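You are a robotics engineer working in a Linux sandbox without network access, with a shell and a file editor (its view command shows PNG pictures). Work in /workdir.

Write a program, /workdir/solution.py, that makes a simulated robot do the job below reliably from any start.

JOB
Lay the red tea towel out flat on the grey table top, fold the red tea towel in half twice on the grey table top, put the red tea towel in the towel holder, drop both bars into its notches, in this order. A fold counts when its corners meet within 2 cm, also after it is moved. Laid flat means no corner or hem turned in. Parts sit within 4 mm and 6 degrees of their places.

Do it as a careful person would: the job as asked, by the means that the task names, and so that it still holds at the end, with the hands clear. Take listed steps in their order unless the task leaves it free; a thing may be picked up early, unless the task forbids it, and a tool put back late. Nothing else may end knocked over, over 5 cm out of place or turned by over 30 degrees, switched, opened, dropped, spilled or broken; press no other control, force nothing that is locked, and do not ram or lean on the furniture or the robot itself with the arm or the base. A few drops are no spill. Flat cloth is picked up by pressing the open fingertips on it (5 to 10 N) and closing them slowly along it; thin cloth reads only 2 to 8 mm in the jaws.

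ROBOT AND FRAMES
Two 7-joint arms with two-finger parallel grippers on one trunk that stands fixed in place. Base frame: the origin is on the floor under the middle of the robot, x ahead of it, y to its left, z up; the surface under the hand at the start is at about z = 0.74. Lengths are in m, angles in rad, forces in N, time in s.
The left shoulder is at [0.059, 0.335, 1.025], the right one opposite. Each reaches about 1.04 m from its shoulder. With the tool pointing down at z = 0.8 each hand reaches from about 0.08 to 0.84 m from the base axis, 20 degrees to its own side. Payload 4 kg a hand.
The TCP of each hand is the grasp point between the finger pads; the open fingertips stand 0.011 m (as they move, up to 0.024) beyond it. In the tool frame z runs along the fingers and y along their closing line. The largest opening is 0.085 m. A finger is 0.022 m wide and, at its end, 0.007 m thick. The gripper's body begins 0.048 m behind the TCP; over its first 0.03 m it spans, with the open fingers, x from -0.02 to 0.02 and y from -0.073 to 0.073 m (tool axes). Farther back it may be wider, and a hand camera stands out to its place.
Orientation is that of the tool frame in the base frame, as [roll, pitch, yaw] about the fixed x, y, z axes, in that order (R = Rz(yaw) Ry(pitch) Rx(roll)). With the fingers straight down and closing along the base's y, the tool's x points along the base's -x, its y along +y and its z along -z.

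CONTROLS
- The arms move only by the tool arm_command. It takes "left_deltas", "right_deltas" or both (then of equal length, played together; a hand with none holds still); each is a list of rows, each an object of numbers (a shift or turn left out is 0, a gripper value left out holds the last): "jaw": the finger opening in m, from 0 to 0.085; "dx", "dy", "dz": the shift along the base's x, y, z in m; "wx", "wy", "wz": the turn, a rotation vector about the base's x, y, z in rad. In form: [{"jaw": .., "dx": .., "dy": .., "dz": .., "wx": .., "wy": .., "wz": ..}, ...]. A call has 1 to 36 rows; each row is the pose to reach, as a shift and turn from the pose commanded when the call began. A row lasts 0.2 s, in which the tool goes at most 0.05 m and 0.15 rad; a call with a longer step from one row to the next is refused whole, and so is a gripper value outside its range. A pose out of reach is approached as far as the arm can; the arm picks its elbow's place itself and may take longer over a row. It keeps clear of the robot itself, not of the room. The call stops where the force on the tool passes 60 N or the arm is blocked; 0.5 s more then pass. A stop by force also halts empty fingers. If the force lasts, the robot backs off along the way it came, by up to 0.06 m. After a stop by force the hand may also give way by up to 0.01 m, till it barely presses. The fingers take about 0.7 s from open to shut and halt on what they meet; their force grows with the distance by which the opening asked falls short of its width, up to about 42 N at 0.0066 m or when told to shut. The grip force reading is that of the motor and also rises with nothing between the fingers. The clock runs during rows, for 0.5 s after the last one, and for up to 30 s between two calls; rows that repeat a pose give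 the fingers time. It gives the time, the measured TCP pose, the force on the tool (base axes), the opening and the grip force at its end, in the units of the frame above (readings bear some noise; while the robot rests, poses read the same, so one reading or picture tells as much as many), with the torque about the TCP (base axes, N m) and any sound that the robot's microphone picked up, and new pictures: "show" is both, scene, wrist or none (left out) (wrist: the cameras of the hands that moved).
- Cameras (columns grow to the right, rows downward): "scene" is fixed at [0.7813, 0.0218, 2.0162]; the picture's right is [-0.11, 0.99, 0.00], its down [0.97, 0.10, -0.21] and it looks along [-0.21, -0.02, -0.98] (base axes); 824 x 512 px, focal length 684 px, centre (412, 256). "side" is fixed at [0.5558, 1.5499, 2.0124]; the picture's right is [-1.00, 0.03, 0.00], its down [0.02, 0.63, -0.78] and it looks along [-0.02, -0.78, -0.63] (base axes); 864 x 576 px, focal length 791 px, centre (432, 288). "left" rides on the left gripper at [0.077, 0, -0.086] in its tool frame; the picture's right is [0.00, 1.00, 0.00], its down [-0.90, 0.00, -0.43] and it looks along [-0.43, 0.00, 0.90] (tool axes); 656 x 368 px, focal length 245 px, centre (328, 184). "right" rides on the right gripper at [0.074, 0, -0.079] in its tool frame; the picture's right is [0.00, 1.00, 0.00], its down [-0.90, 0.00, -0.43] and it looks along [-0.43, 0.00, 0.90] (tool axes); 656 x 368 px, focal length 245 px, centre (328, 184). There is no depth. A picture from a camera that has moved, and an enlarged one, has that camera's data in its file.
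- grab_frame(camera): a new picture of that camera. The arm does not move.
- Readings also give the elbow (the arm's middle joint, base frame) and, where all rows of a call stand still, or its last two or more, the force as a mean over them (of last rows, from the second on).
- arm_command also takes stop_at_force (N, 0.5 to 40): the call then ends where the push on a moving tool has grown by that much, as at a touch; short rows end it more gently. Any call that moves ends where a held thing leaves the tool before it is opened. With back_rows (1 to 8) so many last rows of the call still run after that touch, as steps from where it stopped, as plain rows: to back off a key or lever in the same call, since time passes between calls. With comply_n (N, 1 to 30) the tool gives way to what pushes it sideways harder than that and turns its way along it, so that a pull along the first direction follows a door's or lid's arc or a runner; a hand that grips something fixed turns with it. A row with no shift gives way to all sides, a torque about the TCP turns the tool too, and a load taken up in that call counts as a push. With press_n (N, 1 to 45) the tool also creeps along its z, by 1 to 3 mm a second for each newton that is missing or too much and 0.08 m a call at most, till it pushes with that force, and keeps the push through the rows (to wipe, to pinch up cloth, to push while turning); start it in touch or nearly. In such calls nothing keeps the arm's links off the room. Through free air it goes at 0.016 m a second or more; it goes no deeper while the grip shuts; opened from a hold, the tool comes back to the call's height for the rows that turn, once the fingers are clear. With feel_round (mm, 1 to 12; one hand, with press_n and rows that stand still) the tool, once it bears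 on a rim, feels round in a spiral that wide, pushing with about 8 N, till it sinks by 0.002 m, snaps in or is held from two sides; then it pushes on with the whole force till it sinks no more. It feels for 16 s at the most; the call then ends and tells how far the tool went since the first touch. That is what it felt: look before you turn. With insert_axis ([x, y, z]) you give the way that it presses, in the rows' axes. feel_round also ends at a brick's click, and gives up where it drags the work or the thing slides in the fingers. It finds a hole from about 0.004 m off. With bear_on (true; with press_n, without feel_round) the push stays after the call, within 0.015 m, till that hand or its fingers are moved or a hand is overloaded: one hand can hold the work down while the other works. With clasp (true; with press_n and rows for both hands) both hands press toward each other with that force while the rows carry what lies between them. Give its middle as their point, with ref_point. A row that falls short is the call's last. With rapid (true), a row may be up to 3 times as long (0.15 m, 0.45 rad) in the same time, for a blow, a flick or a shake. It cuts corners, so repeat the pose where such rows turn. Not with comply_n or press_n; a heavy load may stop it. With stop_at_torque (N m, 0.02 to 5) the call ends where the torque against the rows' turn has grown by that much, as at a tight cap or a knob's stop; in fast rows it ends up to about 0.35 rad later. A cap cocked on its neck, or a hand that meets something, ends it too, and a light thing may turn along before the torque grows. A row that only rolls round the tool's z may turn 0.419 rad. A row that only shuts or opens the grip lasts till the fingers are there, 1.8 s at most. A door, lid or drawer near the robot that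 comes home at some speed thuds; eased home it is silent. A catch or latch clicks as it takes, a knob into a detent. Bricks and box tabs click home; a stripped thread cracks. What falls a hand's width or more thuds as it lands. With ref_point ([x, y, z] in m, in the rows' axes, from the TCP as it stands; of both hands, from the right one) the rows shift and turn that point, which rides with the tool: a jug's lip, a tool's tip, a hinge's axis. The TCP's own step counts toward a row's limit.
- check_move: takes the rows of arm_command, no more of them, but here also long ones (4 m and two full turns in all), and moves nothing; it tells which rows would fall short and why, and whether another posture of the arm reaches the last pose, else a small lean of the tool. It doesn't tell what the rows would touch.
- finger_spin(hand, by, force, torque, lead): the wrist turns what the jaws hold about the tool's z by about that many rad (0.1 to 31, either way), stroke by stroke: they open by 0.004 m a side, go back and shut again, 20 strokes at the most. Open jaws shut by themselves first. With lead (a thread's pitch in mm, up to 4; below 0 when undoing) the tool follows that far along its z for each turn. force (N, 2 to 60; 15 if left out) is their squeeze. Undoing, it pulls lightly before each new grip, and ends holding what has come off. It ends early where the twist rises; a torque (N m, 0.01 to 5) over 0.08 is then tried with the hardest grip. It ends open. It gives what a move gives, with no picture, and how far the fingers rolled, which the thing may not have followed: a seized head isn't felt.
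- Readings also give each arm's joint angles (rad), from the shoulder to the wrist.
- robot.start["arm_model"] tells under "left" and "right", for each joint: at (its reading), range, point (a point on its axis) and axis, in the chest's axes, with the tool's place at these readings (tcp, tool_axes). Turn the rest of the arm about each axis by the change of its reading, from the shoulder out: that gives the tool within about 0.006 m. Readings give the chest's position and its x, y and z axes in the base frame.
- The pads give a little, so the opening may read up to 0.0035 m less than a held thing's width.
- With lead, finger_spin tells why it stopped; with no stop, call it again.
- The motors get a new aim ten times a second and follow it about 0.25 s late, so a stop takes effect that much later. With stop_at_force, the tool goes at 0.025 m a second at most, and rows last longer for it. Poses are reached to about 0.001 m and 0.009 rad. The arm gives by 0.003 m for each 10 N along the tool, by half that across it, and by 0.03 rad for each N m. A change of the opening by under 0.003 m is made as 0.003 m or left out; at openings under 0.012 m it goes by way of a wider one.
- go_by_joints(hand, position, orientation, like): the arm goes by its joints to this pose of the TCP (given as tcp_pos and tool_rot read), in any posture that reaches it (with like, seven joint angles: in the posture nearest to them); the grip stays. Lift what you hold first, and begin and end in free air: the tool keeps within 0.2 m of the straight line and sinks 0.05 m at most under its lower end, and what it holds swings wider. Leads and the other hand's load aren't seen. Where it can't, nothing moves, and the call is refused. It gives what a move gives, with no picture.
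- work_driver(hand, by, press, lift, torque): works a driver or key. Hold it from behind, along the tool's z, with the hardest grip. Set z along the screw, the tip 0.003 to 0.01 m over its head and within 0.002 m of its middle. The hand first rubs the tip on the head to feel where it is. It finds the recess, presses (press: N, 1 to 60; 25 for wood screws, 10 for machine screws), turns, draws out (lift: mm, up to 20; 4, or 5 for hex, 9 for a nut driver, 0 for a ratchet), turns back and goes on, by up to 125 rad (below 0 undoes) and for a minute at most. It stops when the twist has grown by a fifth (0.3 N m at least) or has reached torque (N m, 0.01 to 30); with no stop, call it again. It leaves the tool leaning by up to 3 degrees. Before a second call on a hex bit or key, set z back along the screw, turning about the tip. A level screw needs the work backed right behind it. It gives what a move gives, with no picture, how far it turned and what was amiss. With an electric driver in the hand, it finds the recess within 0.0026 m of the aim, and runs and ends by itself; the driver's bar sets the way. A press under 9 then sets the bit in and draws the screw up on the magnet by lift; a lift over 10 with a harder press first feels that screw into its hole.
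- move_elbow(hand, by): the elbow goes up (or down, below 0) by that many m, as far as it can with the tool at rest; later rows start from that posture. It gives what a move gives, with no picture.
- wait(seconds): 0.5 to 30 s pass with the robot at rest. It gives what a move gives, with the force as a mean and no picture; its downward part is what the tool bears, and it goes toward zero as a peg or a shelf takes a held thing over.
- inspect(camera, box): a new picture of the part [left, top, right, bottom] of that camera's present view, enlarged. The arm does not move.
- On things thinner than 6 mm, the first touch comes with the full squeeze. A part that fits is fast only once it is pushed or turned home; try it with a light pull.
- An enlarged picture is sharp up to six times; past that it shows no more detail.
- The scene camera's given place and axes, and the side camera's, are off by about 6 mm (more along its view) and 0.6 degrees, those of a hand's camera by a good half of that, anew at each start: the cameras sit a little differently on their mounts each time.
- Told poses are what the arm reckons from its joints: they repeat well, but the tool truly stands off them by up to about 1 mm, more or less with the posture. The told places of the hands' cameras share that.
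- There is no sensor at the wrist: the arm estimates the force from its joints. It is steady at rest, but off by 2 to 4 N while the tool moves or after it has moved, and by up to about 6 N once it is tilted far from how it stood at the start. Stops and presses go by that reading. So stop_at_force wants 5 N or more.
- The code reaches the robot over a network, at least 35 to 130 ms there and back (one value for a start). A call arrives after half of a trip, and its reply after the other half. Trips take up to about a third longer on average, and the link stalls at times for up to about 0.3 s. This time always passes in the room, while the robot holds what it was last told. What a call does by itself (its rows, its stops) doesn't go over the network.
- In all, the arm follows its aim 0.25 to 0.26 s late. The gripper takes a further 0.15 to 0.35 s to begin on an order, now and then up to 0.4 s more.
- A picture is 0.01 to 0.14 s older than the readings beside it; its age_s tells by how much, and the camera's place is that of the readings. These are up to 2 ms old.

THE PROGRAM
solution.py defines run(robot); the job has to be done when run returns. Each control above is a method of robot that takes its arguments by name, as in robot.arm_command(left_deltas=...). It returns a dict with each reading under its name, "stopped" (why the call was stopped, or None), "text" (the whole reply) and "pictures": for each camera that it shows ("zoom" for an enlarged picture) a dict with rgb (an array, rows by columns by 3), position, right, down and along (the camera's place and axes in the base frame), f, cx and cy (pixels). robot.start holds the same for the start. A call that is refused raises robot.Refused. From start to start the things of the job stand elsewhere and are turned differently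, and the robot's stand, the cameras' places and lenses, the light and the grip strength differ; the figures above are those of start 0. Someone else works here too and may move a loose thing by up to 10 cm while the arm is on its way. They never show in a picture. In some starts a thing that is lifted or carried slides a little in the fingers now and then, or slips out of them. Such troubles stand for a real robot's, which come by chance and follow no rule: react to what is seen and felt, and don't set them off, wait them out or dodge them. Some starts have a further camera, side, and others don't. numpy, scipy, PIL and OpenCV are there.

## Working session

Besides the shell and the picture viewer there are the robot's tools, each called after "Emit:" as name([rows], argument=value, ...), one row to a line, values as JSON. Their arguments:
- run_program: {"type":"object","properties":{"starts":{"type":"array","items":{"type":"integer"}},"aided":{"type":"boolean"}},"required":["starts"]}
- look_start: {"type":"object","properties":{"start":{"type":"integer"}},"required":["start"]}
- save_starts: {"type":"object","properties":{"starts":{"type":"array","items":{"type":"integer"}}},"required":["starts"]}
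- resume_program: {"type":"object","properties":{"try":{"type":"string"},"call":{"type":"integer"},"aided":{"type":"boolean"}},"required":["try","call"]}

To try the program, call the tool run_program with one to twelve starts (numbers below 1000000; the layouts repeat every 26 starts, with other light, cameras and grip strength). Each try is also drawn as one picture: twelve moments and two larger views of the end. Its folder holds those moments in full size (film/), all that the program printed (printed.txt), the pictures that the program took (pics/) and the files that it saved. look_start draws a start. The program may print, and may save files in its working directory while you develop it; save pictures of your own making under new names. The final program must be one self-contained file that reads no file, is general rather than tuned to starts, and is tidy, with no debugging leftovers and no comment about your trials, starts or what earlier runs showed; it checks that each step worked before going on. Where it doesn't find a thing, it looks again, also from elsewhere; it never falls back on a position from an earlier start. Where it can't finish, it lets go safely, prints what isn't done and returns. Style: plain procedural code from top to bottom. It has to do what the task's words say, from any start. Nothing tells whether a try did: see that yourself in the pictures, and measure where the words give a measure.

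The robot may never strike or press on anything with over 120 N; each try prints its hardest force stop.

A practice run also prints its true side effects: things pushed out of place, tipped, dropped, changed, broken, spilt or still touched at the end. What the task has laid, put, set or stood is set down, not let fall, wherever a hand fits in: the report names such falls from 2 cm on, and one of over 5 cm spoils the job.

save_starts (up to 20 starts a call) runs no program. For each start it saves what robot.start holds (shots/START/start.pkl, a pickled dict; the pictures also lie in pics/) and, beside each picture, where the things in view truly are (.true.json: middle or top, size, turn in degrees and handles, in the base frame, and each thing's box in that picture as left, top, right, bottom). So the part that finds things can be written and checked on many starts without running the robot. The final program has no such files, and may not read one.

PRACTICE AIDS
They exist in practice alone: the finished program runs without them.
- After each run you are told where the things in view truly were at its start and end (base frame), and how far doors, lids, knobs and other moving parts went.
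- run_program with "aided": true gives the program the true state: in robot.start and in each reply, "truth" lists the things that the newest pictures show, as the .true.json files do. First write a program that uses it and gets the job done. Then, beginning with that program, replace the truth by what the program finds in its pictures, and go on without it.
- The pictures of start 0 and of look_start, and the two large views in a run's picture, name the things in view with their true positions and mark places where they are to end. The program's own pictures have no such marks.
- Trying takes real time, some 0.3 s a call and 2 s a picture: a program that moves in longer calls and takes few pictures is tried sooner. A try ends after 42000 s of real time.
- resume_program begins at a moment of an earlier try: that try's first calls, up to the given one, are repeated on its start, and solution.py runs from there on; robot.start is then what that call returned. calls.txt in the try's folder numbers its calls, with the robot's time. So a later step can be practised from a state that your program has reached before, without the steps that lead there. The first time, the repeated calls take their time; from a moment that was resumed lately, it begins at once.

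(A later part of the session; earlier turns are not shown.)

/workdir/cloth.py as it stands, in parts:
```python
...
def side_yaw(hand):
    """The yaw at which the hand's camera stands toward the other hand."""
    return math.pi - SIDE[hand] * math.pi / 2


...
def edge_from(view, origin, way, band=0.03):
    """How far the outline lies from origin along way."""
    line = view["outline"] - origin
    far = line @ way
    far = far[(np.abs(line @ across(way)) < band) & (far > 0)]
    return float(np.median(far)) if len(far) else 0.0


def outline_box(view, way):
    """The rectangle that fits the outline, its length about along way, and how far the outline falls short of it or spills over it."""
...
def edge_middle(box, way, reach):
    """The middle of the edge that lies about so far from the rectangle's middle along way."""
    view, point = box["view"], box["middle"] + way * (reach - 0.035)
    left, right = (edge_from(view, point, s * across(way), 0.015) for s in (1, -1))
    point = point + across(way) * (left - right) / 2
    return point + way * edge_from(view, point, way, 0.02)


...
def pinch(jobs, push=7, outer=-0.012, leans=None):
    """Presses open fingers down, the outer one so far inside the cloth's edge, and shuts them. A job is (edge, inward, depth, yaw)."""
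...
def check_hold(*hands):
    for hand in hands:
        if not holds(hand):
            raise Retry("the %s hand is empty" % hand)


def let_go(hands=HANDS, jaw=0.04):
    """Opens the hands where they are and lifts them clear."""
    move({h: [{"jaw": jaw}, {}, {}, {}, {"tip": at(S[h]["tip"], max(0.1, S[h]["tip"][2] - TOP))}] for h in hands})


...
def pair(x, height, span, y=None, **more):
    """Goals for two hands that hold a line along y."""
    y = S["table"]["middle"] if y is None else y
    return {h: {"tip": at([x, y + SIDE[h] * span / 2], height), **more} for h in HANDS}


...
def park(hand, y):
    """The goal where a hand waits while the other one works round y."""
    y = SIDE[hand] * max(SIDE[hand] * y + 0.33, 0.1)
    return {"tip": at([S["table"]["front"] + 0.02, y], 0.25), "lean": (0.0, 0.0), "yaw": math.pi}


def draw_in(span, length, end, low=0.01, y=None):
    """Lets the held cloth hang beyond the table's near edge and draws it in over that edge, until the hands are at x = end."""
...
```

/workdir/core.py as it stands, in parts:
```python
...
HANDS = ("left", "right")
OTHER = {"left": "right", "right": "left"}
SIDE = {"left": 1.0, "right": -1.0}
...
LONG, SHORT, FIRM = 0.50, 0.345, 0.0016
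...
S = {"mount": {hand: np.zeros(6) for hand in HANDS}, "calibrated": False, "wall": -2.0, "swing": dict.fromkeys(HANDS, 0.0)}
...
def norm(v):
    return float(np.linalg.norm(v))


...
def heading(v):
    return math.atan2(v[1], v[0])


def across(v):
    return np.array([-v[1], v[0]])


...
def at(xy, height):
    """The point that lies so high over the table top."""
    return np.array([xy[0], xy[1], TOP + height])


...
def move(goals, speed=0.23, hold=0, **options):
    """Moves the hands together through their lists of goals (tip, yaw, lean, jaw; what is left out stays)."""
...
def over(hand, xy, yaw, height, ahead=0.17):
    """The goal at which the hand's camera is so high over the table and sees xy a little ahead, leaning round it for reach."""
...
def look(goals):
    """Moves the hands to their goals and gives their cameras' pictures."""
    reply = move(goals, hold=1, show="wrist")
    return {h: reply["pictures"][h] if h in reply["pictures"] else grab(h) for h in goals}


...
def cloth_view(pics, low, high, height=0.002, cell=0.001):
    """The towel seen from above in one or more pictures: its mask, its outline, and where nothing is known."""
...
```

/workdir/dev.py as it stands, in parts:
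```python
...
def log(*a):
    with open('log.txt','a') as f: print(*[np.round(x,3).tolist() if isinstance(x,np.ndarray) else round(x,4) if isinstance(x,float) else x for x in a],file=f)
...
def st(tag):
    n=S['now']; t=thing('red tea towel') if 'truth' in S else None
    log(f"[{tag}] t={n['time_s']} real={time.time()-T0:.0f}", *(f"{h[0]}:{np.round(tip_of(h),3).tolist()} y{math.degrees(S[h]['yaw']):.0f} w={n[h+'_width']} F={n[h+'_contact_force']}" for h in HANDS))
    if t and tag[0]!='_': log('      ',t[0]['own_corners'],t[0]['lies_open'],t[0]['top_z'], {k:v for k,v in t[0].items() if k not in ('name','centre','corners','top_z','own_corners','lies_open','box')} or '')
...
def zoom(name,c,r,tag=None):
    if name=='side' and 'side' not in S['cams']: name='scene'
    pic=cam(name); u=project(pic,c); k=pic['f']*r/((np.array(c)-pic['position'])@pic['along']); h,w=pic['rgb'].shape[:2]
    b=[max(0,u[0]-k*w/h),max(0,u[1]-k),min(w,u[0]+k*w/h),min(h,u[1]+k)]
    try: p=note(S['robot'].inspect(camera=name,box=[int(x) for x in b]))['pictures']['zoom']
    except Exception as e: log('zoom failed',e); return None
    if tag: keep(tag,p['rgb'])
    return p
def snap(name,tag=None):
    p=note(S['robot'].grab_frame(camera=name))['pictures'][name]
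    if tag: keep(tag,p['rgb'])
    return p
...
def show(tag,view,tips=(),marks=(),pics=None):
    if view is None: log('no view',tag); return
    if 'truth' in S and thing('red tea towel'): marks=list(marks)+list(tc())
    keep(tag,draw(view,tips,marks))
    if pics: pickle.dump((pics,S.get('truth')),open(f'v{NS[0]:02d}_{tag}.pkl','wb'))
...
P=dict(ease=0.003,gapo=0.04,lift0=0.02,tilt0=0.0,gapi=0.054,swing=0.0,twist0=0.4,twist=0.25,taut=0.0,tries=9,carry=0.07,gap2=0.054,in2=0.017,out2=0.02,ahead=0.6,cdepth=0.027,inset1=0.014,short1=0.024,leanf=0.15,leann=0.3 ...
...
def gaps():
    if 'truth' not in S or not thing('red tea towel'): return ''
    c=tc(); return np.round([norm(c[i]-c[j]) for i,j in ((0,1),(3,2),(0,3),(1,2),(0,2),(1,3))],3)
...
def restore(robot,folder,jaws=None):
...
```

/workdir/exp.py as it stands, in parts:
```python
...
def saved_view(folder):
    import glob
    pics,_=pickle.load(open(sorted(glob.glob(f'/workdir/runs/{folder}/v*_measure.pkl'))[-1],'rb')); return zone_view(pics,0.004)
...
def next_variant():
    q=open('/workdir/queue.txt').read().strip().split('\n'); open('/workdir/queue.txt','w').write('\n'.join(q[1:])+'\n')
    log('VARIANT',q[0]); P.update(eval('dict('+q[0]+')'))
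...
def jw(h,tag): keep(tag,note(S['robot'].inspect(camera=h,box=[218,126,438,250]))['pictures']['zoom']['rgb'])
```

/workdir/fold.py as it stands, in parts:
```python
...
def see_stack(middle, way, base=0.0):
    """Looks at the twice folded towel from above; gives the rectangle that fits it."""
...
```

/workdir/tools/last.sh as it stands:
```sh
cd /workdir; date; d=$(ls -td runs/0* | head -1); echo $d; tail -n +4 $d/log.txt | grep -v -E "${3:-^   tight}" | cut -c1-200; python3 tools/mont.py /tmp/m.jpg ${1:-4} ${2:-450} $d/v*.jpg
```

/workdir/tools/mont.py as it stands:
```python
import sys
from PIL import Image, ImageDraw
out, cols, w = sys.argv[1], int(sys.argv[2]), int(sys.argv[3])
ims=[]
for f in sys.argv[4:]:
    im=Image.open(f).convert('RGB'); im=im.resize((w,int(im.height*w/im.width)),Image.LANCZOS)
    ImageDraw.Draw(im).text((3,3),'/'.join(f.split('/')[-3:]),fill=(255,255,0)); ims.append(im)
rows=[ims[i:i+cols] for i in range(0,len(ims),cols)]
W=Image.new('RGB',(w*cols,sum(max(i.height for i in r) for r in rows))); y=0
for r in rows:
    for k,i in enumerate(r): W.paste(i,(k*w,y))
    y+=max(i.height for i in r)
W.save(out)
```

```bash
cd /workdir; bash tools/last.sh 3 600 "^   (tight|elbow)"
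```

```text
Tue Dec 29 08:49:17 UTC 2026
runs/048_start13
VARIANT crush=1
box [0.456, 0.19] 90.0 0.4936 0.1783 0.0079 0.0062 [0.001, 0.008, 0.003, 0.004] [0.501, 0.19] free 1.0
spots [0.379, 0.189] [0.522, 0.189]
[shut] t=225.3 real=216 l:[0.523, 0.189, 0.743] y180 w=0.0069 F=[-2.7, 1.2, 8.9] r:[0.38, 0.191, 0.744] y360 w=0.0039 F=[-2.2, -0.1, 8.0]
       [[0.373, 0.402, 0.754], [0.377, 0.396, 0.751], [0.383, -0.023, 0.741], [0.382, -0.018, 0.743]] 0.43 0.774 
[_eased] t=227.2 real=243 l:[0.522, 0.189, 0.744] y180 w=0.0036 F=[-1.7, 0.7, 3.6] r:[0.38, 0.19, 0.744] y360 w=0.0039 F=[-1.4, 1.1, 3.7]
[crushed] t=238.9 real=421 l:[0.522, 0.189, 0.744] y180 w=0.0048 F=[-0.6, 0.6, 3.9] r:[0.381, 0.19, 0.744] y360 w=0.0048 F=[-1.6, -0.1, -0.8]
       [[0.374, 0.403, 0.754], [0.378, 0.398, 0.75], [0.384, -0.027, 0.741], [0.384, -0.022, 0.743]] 0.44 0.775 
[fold2] t=240.5 real=446 l:[0.522, 0.19, 0.81] y180 w=0.0048 F=[-0.8, 0.9, 0.3] r:[0.377, 0.187, 0.805] y360 w=0.0048 F=[-2.3, 0.1, -0.4]
       [[0.367, 0.38, 0.754], [0.372, 0.375, 0.75], [0.382, -0.008, 0.741], [0.382, -0.003, 0.743]] 0.39 0.837 
gaps [0.008, 0.005, 0.383, 0.383, 0.389, 0.378]
[fold2] t=243.8 real=494 l:[0.557, 0.299, 0.989] y180 w=0.0048 F=[-0.3, 0.0, 0.7] r:[0.413, 0.299, 0.99] y360 w=0.0048 F=[-2.7, -0.6, 0.0]
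       [[0.387, 0.318, 0.783], [0.399, 0.318, 0.783], [0.423, 0.323, 0.758], [0.411, 0.313, 0.773]] 0.06 1.015 
gaps [0.012, 0.022, 0.026, 0.035, 0.044, 0.016]
[fold2] t=249.2 real=572 l:[0.607, -0.021, 0.754] y180 w=0.0048 F=[0.6, -0.3, -0.7] r:[0.465, -0.022, 0.753] y360 w=0.0048 F=[-2.5, -0.1, 0.8]
       [[0.439, 0.186, 0.763], [0.448, 0.184, 0.753], [0.468, 0.203, 0.751], [0.451, 0.165, 0.75]] 0.25 0.782 
gaps [0.014, 0.042, 0.027, 0.028, 0.036, 0.019]
[free] t=253.9 real=611 l:[0.608, 0.228, 0.859] y180 w=0.0297 F=[-1.1, 2.6, 0.6] r:[0.465, -0.022, 0.86] y360 w=0.0297 F=[-1.0, 1.3, -1.0]
       [[0.439, 0.187, 0.763], [0.448, 0.185, 0.753], [0.468, 0.204, 0.751], [0.451, 0.165, 0.75]] 0.27 0.765 
gaps [0.014, 0.043, 0.028, 0.028, 0.036, 0.02]
gaps [0.014, 0.043, 0.028, 0.028, 0.036, 0.02]
box [0.532, 0.073] -88.6 0.2565 0.1814 0.0059 0.0066 [0.007, 0.008, 0.003, 0.005] [0.264, 0.194] free 1.0
[stack] t=264.9 real=639 l:[0.419, 0.379, 0.94] y180 w=0.0297 F=[0.1, 0.1, 1.1] r:[0.525, 0.085, 0.954] y180 w=0.0852 F=[-1.4, 0.8, -0.5]
       [[0.439, 0.187, 0.763], [0.448, 0.185, 0.753], [0.468, 0.204, 0.751], [0.451, 0.165, 0.75]] 0.27 0.765 
```

View /tmp/m.jpg

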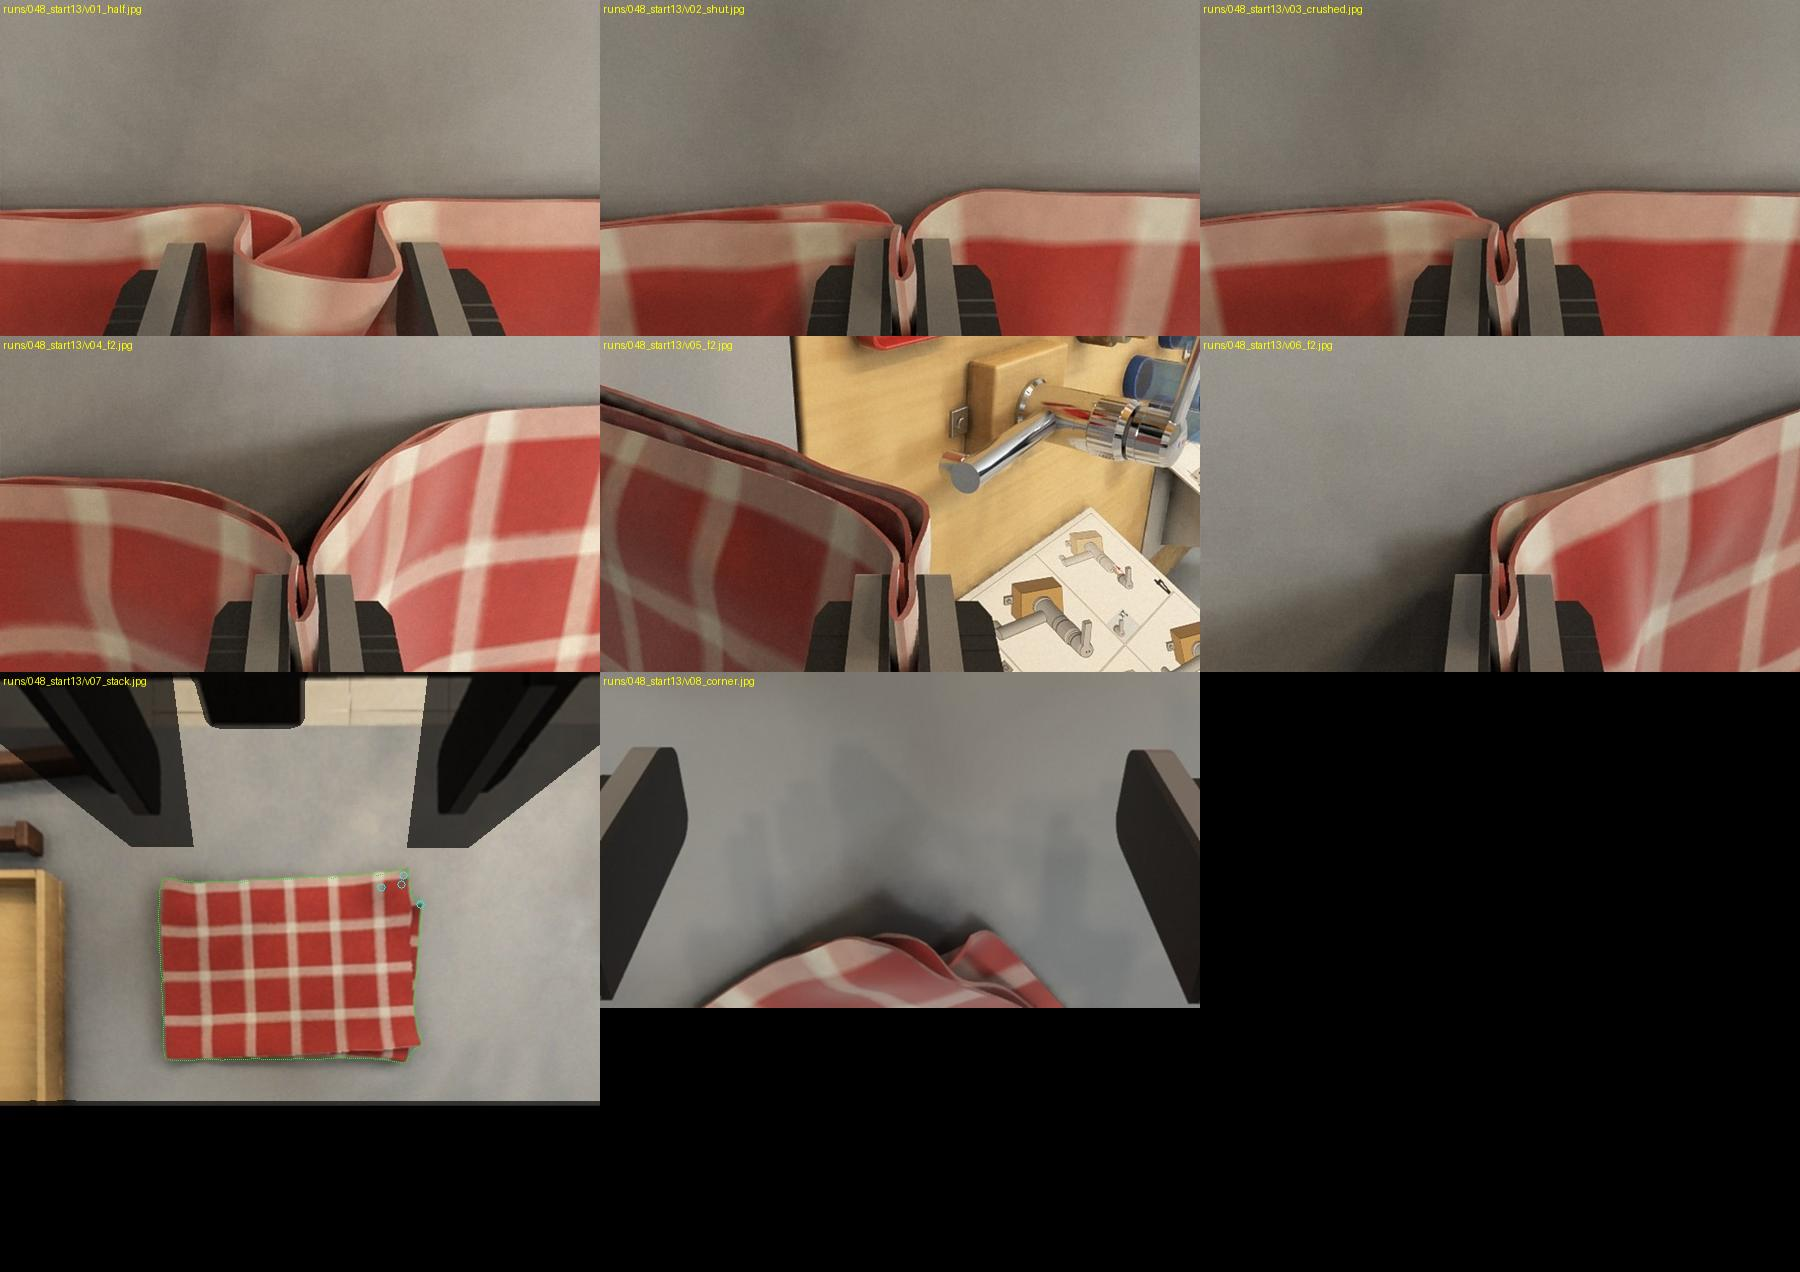

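```bash
cd /workdir
cat >> exp.py <<'EOF'
def door(box):
    middle, way, table = box["middle"], box["way"], S["table"]
    out = -across(way)
    hand = "left" if middle[1] > 0 else "right"
    ends = [edge_middle(box, s*way, box["length"]/2) - s*way*0.016 for s in (-1,1)]
    ends = [p + out*edge_from(box['view'],p,out,0.01) for p in ends]
    log('ends',*ends)
    by = heading(out)
    move({OTHER[hand]: {'tip':at([table['front'], middle[1]-SIDE[hand]*0.55],0.25),'yaw':math.pi,'lean':(0,0)}})
    pinch({hand:(ends[0],-out,P['regrip'],1.5*math.pi+by)}); jw(hand,'regrip')
    a=S[hand]['tip'][:2]; b=ends[1]+(a-ends[0]); c=(a+b)/2; R=norm(b-a)/2
    legs=[]
    for f in np.linspace(0,1,9)[1:-1]:
        s,k=math.sin(f*math.pi),math.cos(f*math.pi)
        legs.append({'tip':at(c-way*R*k*(1-0.12*s)-out*P['aside']*s,0.01+P['high']*s),'yaw':by+1.5*math.pi-f*math.pi,'lean':(0,0)})
    legs+=[{'tip':at(b-out*0.025,0.035),'yaw':by+0.5*math.pi},{'tip':at(b+out*P['past'],0.014)}]
    move({hand:legs[:4]},speed=0.15); st('door'); zoom('scene',at(middle,0.05),0.3,'door')
    move({hand:legs[4:]},speed=0.15); st('door'); jw(hand,'landed'); check_hold(hand)
    let_go([hand],jaw=0.03)
    pic=look({'left':{**over('left',b-way*0.1-out*0.07,1.5*math.pi+by,0.3,0.2),'jaw':0.085}})['left']
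    view=cloth_view([pic],middle-0.3,middle+0.35,0.008); show('rough',view,pics=[pic]); st('rough')
    return ends[1],view
def rehang(box,end,view):
    way,table=box['way'],S['table']; out=-across(way); by=heading(out)
    p=end-out*0.05; end=p+out*edge_from(view,p,out,0.01)
    p=end-way*0.12-out*0.03; p=p-way*(edge_from(view,p,-way,0.01)-P['cin']); c=p+out*edge_from(view,p,out,0.01)
    log('pair',end,'C',c)
    pinch({'left':(end,-out,P['pair'],by+1.5*math.pi),'right':(c,-out,P['cgrip'],by+0.5*math.pi)}); jw('left','pair'); jw('right','C')
    span=norm(S['left']['tip']-S['right']['tip']); y=table['middle']-0.08
    hang=pair(box['middle'][0],0.21,span-0.004,y)
    for h in HANDS: hang[h].update(yaw=side_yaw(OTHER[h]))
    move(hang,speed=0.15,hold=2); st('hang'); log('gaps',gaps()); snap('left','hang'); snap('right','hang'); check_hold(*HANDS)
    x=table['front']+SHORT/2+0.04
    draw_in(span-0.004,SHORT/2,x,0.012,y); log('gaps',gaps())
    let_go(jaw=0.03)
    move({'left':park('left',y+0.1)})
    return see_stack(np.array([x-0.07,y]),np.array([0,-1.]))
EOF
cat > solution.py <<'EOF'
for f in ('core','find','cloth','fold','bars','main','dev','exp'): exec(open(f'/workdir/{f}.py').read())
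def run(robot):
    restore(robot,'030_start13'); P.update(regrip=0.022,pair=0.024,cgrip=0.03,cin=0.025,aside=0.06,high=0.17,past=-0.003); next_variant()
    try:
        box=outline_box(saved_view('030_start13'),[0,1.])
        rehang(box,*door(box)); st('stack')
    except (Trouble,Retry) as why: log('TROUBLE',why)
EOF
echo "x=1" > queue.txt
python3 tools/names.py core.py find.py cloth.py fold.py bars.py main.py dev.py exp.py solution.py | grep -v unused; cp $(ls runs/030_start13/v*_measure.jpg | tail -1) /tmp/a.jpg
```

```text
(no output)
```

Emit:
resume_program(try="030_start13", call=64, aided=true)

```text
start 13: the program ran to its end; ended at 260 s after 25 calls; force stops 0; side effects: none; picture: runs/049_start13/film.png
truly, at the start (base frame, m): red tea towel middle [0.476, 0.128, 0.765], its own corners [[0.43, 0.209, 0.746], [0.386, 0.098, 0.741], [0.46, 0.003, 0.782], [0.596, 0.232, 0.741]], 19% lying open; grey table top top [0.628, -0.024, 0.74], turned -90.0 degrees; towel holder top [0.568, -0.324, 0.748], turned -90.0 degrees; dark wooden bar middle [0.334, -0.237, 0.751], turned 6.0 degrees; dark wooden bar middle [0.403, -0.319, 0.751], turned -180.0 degrees; towel holder middle [0.568, -0.324, 0.77], turned -90.0 degrees
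truly, at the end (base frame, m): red tea towel middle [0.506, 0.04, 0.747], its own corners [[0.557, 0.045, 0.743], [0.553, 0.044, 0.741], [0.425, 0.208, 0.752], [0.427, 0.22, 0.751]], 29% lying open; grey table top top [0.628, -0.024, 0.74], turned -90.0 degrees; towel holder top [0.568, -0.324, 0.748], turned -90.0 degrees; dark wooden bar middle [0.334, -0.237, 0.751], turned 6.0 degrees; dark wooden bar middle [0.403, -0.319, 0.751], turned -180.0 degrees; tap handle middle [0.478, 0.724, 0.892], turned -90.0 degrees; scrap dish middle [0.393, 0.584, 0.751], turned -90.0 degrees; ribbed cover nut middle [0.518, 0.724, 0.852], turned -90.0 degrees; scaled cartridge middle [0.466, 0.869, 0.774], turned -90.0 degrees
```

```bash
cd /workdir; bash tools/last.sh 3 600 "^   (elbow)"
```

```text
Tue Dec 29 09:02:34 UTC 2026
runs/049_start13
VARIANT x=1
box [0.456, 0.19] 90.0 0.4936 0.1783 0.0079 0.0062 [0.001, 0.008, 0.003, 0.004] [0.501, 0.19] free 1.0
ends [0.55, -0.041] [0.551, 0.42]
[shut] t=215.8 real=105 l:[0.531, -0.042, 0.743] y270 w=0.0033 F=[1.9, 1.4, 6.7] r:[0.369, -0.359, 0.99] y180 w=0.0852 F=[-2.0, 1.2, -0.6]
       [[0.372, 0.436, 0.754], [0.376, 0.43, 0.751], [0.379, -0.06, 0.741], [0.379, -0.056, 0.743]] 0.5 0.754 
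[door] t=219.1 real=148 l:[0.469, 0.19, 0.915] y180 w=0.0027 F=[-0.1, -1.6, 1.3] r:[0.37, -0.359, 0.99] y180 w=0.0852 F=[-1.6, 0.9, -1.3]
       [[0.372, 0.436, 0.754], [0.376, 0.43, 0.751], [0.44, 0.128, 0.768], [0.429, 0.138, 0.776]] 0.3 0.927 
[door] t=222.8 real=192 l:[0.529, 0.418, 0.755] y90 w=0.0027 F=[-1.8, -0.4, 1.0] r:[0.37, -0.359, 0.99] y180 w=0.0852 F=[-1.1, 1.2, -1.0]
       [[0.37, 0.436, 0.754], [0.374, 0.431, 0.75], [0.38, 0.381, 0.751], [0.386, 0.372, 0.747]] 0.26 0.779 
[rough] t=232.2 real=232 l:[0.462, 0.303, 0.935] y270 w=0.0852 F=[-2.3, 0.6, -0.2] r:[0.37, -0.359, 0.99] y180 w=0.0852 F=[-1.1, 0.6, 0.2]
       [[0.37, 0.436, 0.754], [0.375, 0.431, 0.75], [0.381, 0.383, 0.751], [0.386, 0.372, 0.747]] 0.27 0.779 
pair [0.552, 0.42] C [0.548, 0.214]
[shut] t=240.5 real=300 l:[0.53, 0.419, 0.745] y270 w=0.0048 F=[1.8, -0.6, 7.3] r:[0.521, 0.215, 0.747] y90 w=0.0036 F=[1.5, 1.2, 7.2]
       [[0.37, 0.434, 0.754], [0.374, 0.429, 0.75], [0.381, 0.383, 0.75], [0.386, 0.37, 0.746]] 0.24 0.774 
   off right 0.0081  []
[hang] t=244.8 real=367 l:[0.454, 0.21, 0.946] y270 w=0.0024 F=[-0.3, 1.3, -0.1] r:[0.452, 0.007, 0.943] y90 w=0.0021 F=[-1.9, 0.9, -1.5]
       [[0.445, 0.099, 0.752], [0.446, 0.093, 0.749], [0.438, 0.201, 0.786], [0.452, 0.213, 0.783]] 0.12 0.959 
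gaps [0.007, 0.019, 0.118, 0.114, 0.108, 0.125]
[over] t=247.7 real=409 l:[0.239, 0.208, 0.819] y270 w=0.0024 F=[-0.7, 0.5, -0.1] r:[0.24, 0.009, 0.821] y90 w=0.0021 F=[-2.1, 0.9, -1.3]
       [[0.32, 0.055, 0.751], [0.317, 0.049, 0.749], [0.22, 0.201, 0.661], [0.222, 0.209, 0.657]] 0.14 0.835 
[laid] t=250.9 real=449 l:[0.583, 0.209, 0.753] y270 w=0.0024 F=[-1.4, 0.7, 0.9] r:[0.582, 0.009, 0.752] y90 w=0.0021 F=[-1.3, 0.3, -0.6]
       [[0.557, 0.045, 0.743], [0.553, 0.044, 0.741], [0.425, 0.208, 0.752], [0.427, 0.22, 0.751]] 0.28 0.774 
gaps [0.005, 0.012, 0.218, 0.208, 0.21, 0.217]
gaps [0.005, 0.012, 0.218, 0.208, 0.21, 0.217]
box [0.506, 0.074] -92.5 0.2904 0.1737 0.0219 0.0157 [0.003, 0.001, 0.03, 0.019] [0.31, 0.193] free 1.0
[stack] t=260.0 real=486 l:[0.39, 0.538, 0.99] y180 w=0.0303 F=[0.1, 0.3, -0.5] r:[0.501, 0.108, 0.953] y180 w=0.0852 F=[-1.4, 1.0, -0.4]
       [[0.557, 0.045, 0.743], [0.553, 0.044, 0.741], [0.425, 0.208, 0.752], [0.427, 0.22, 0.751]] 0.29 0.775 
```

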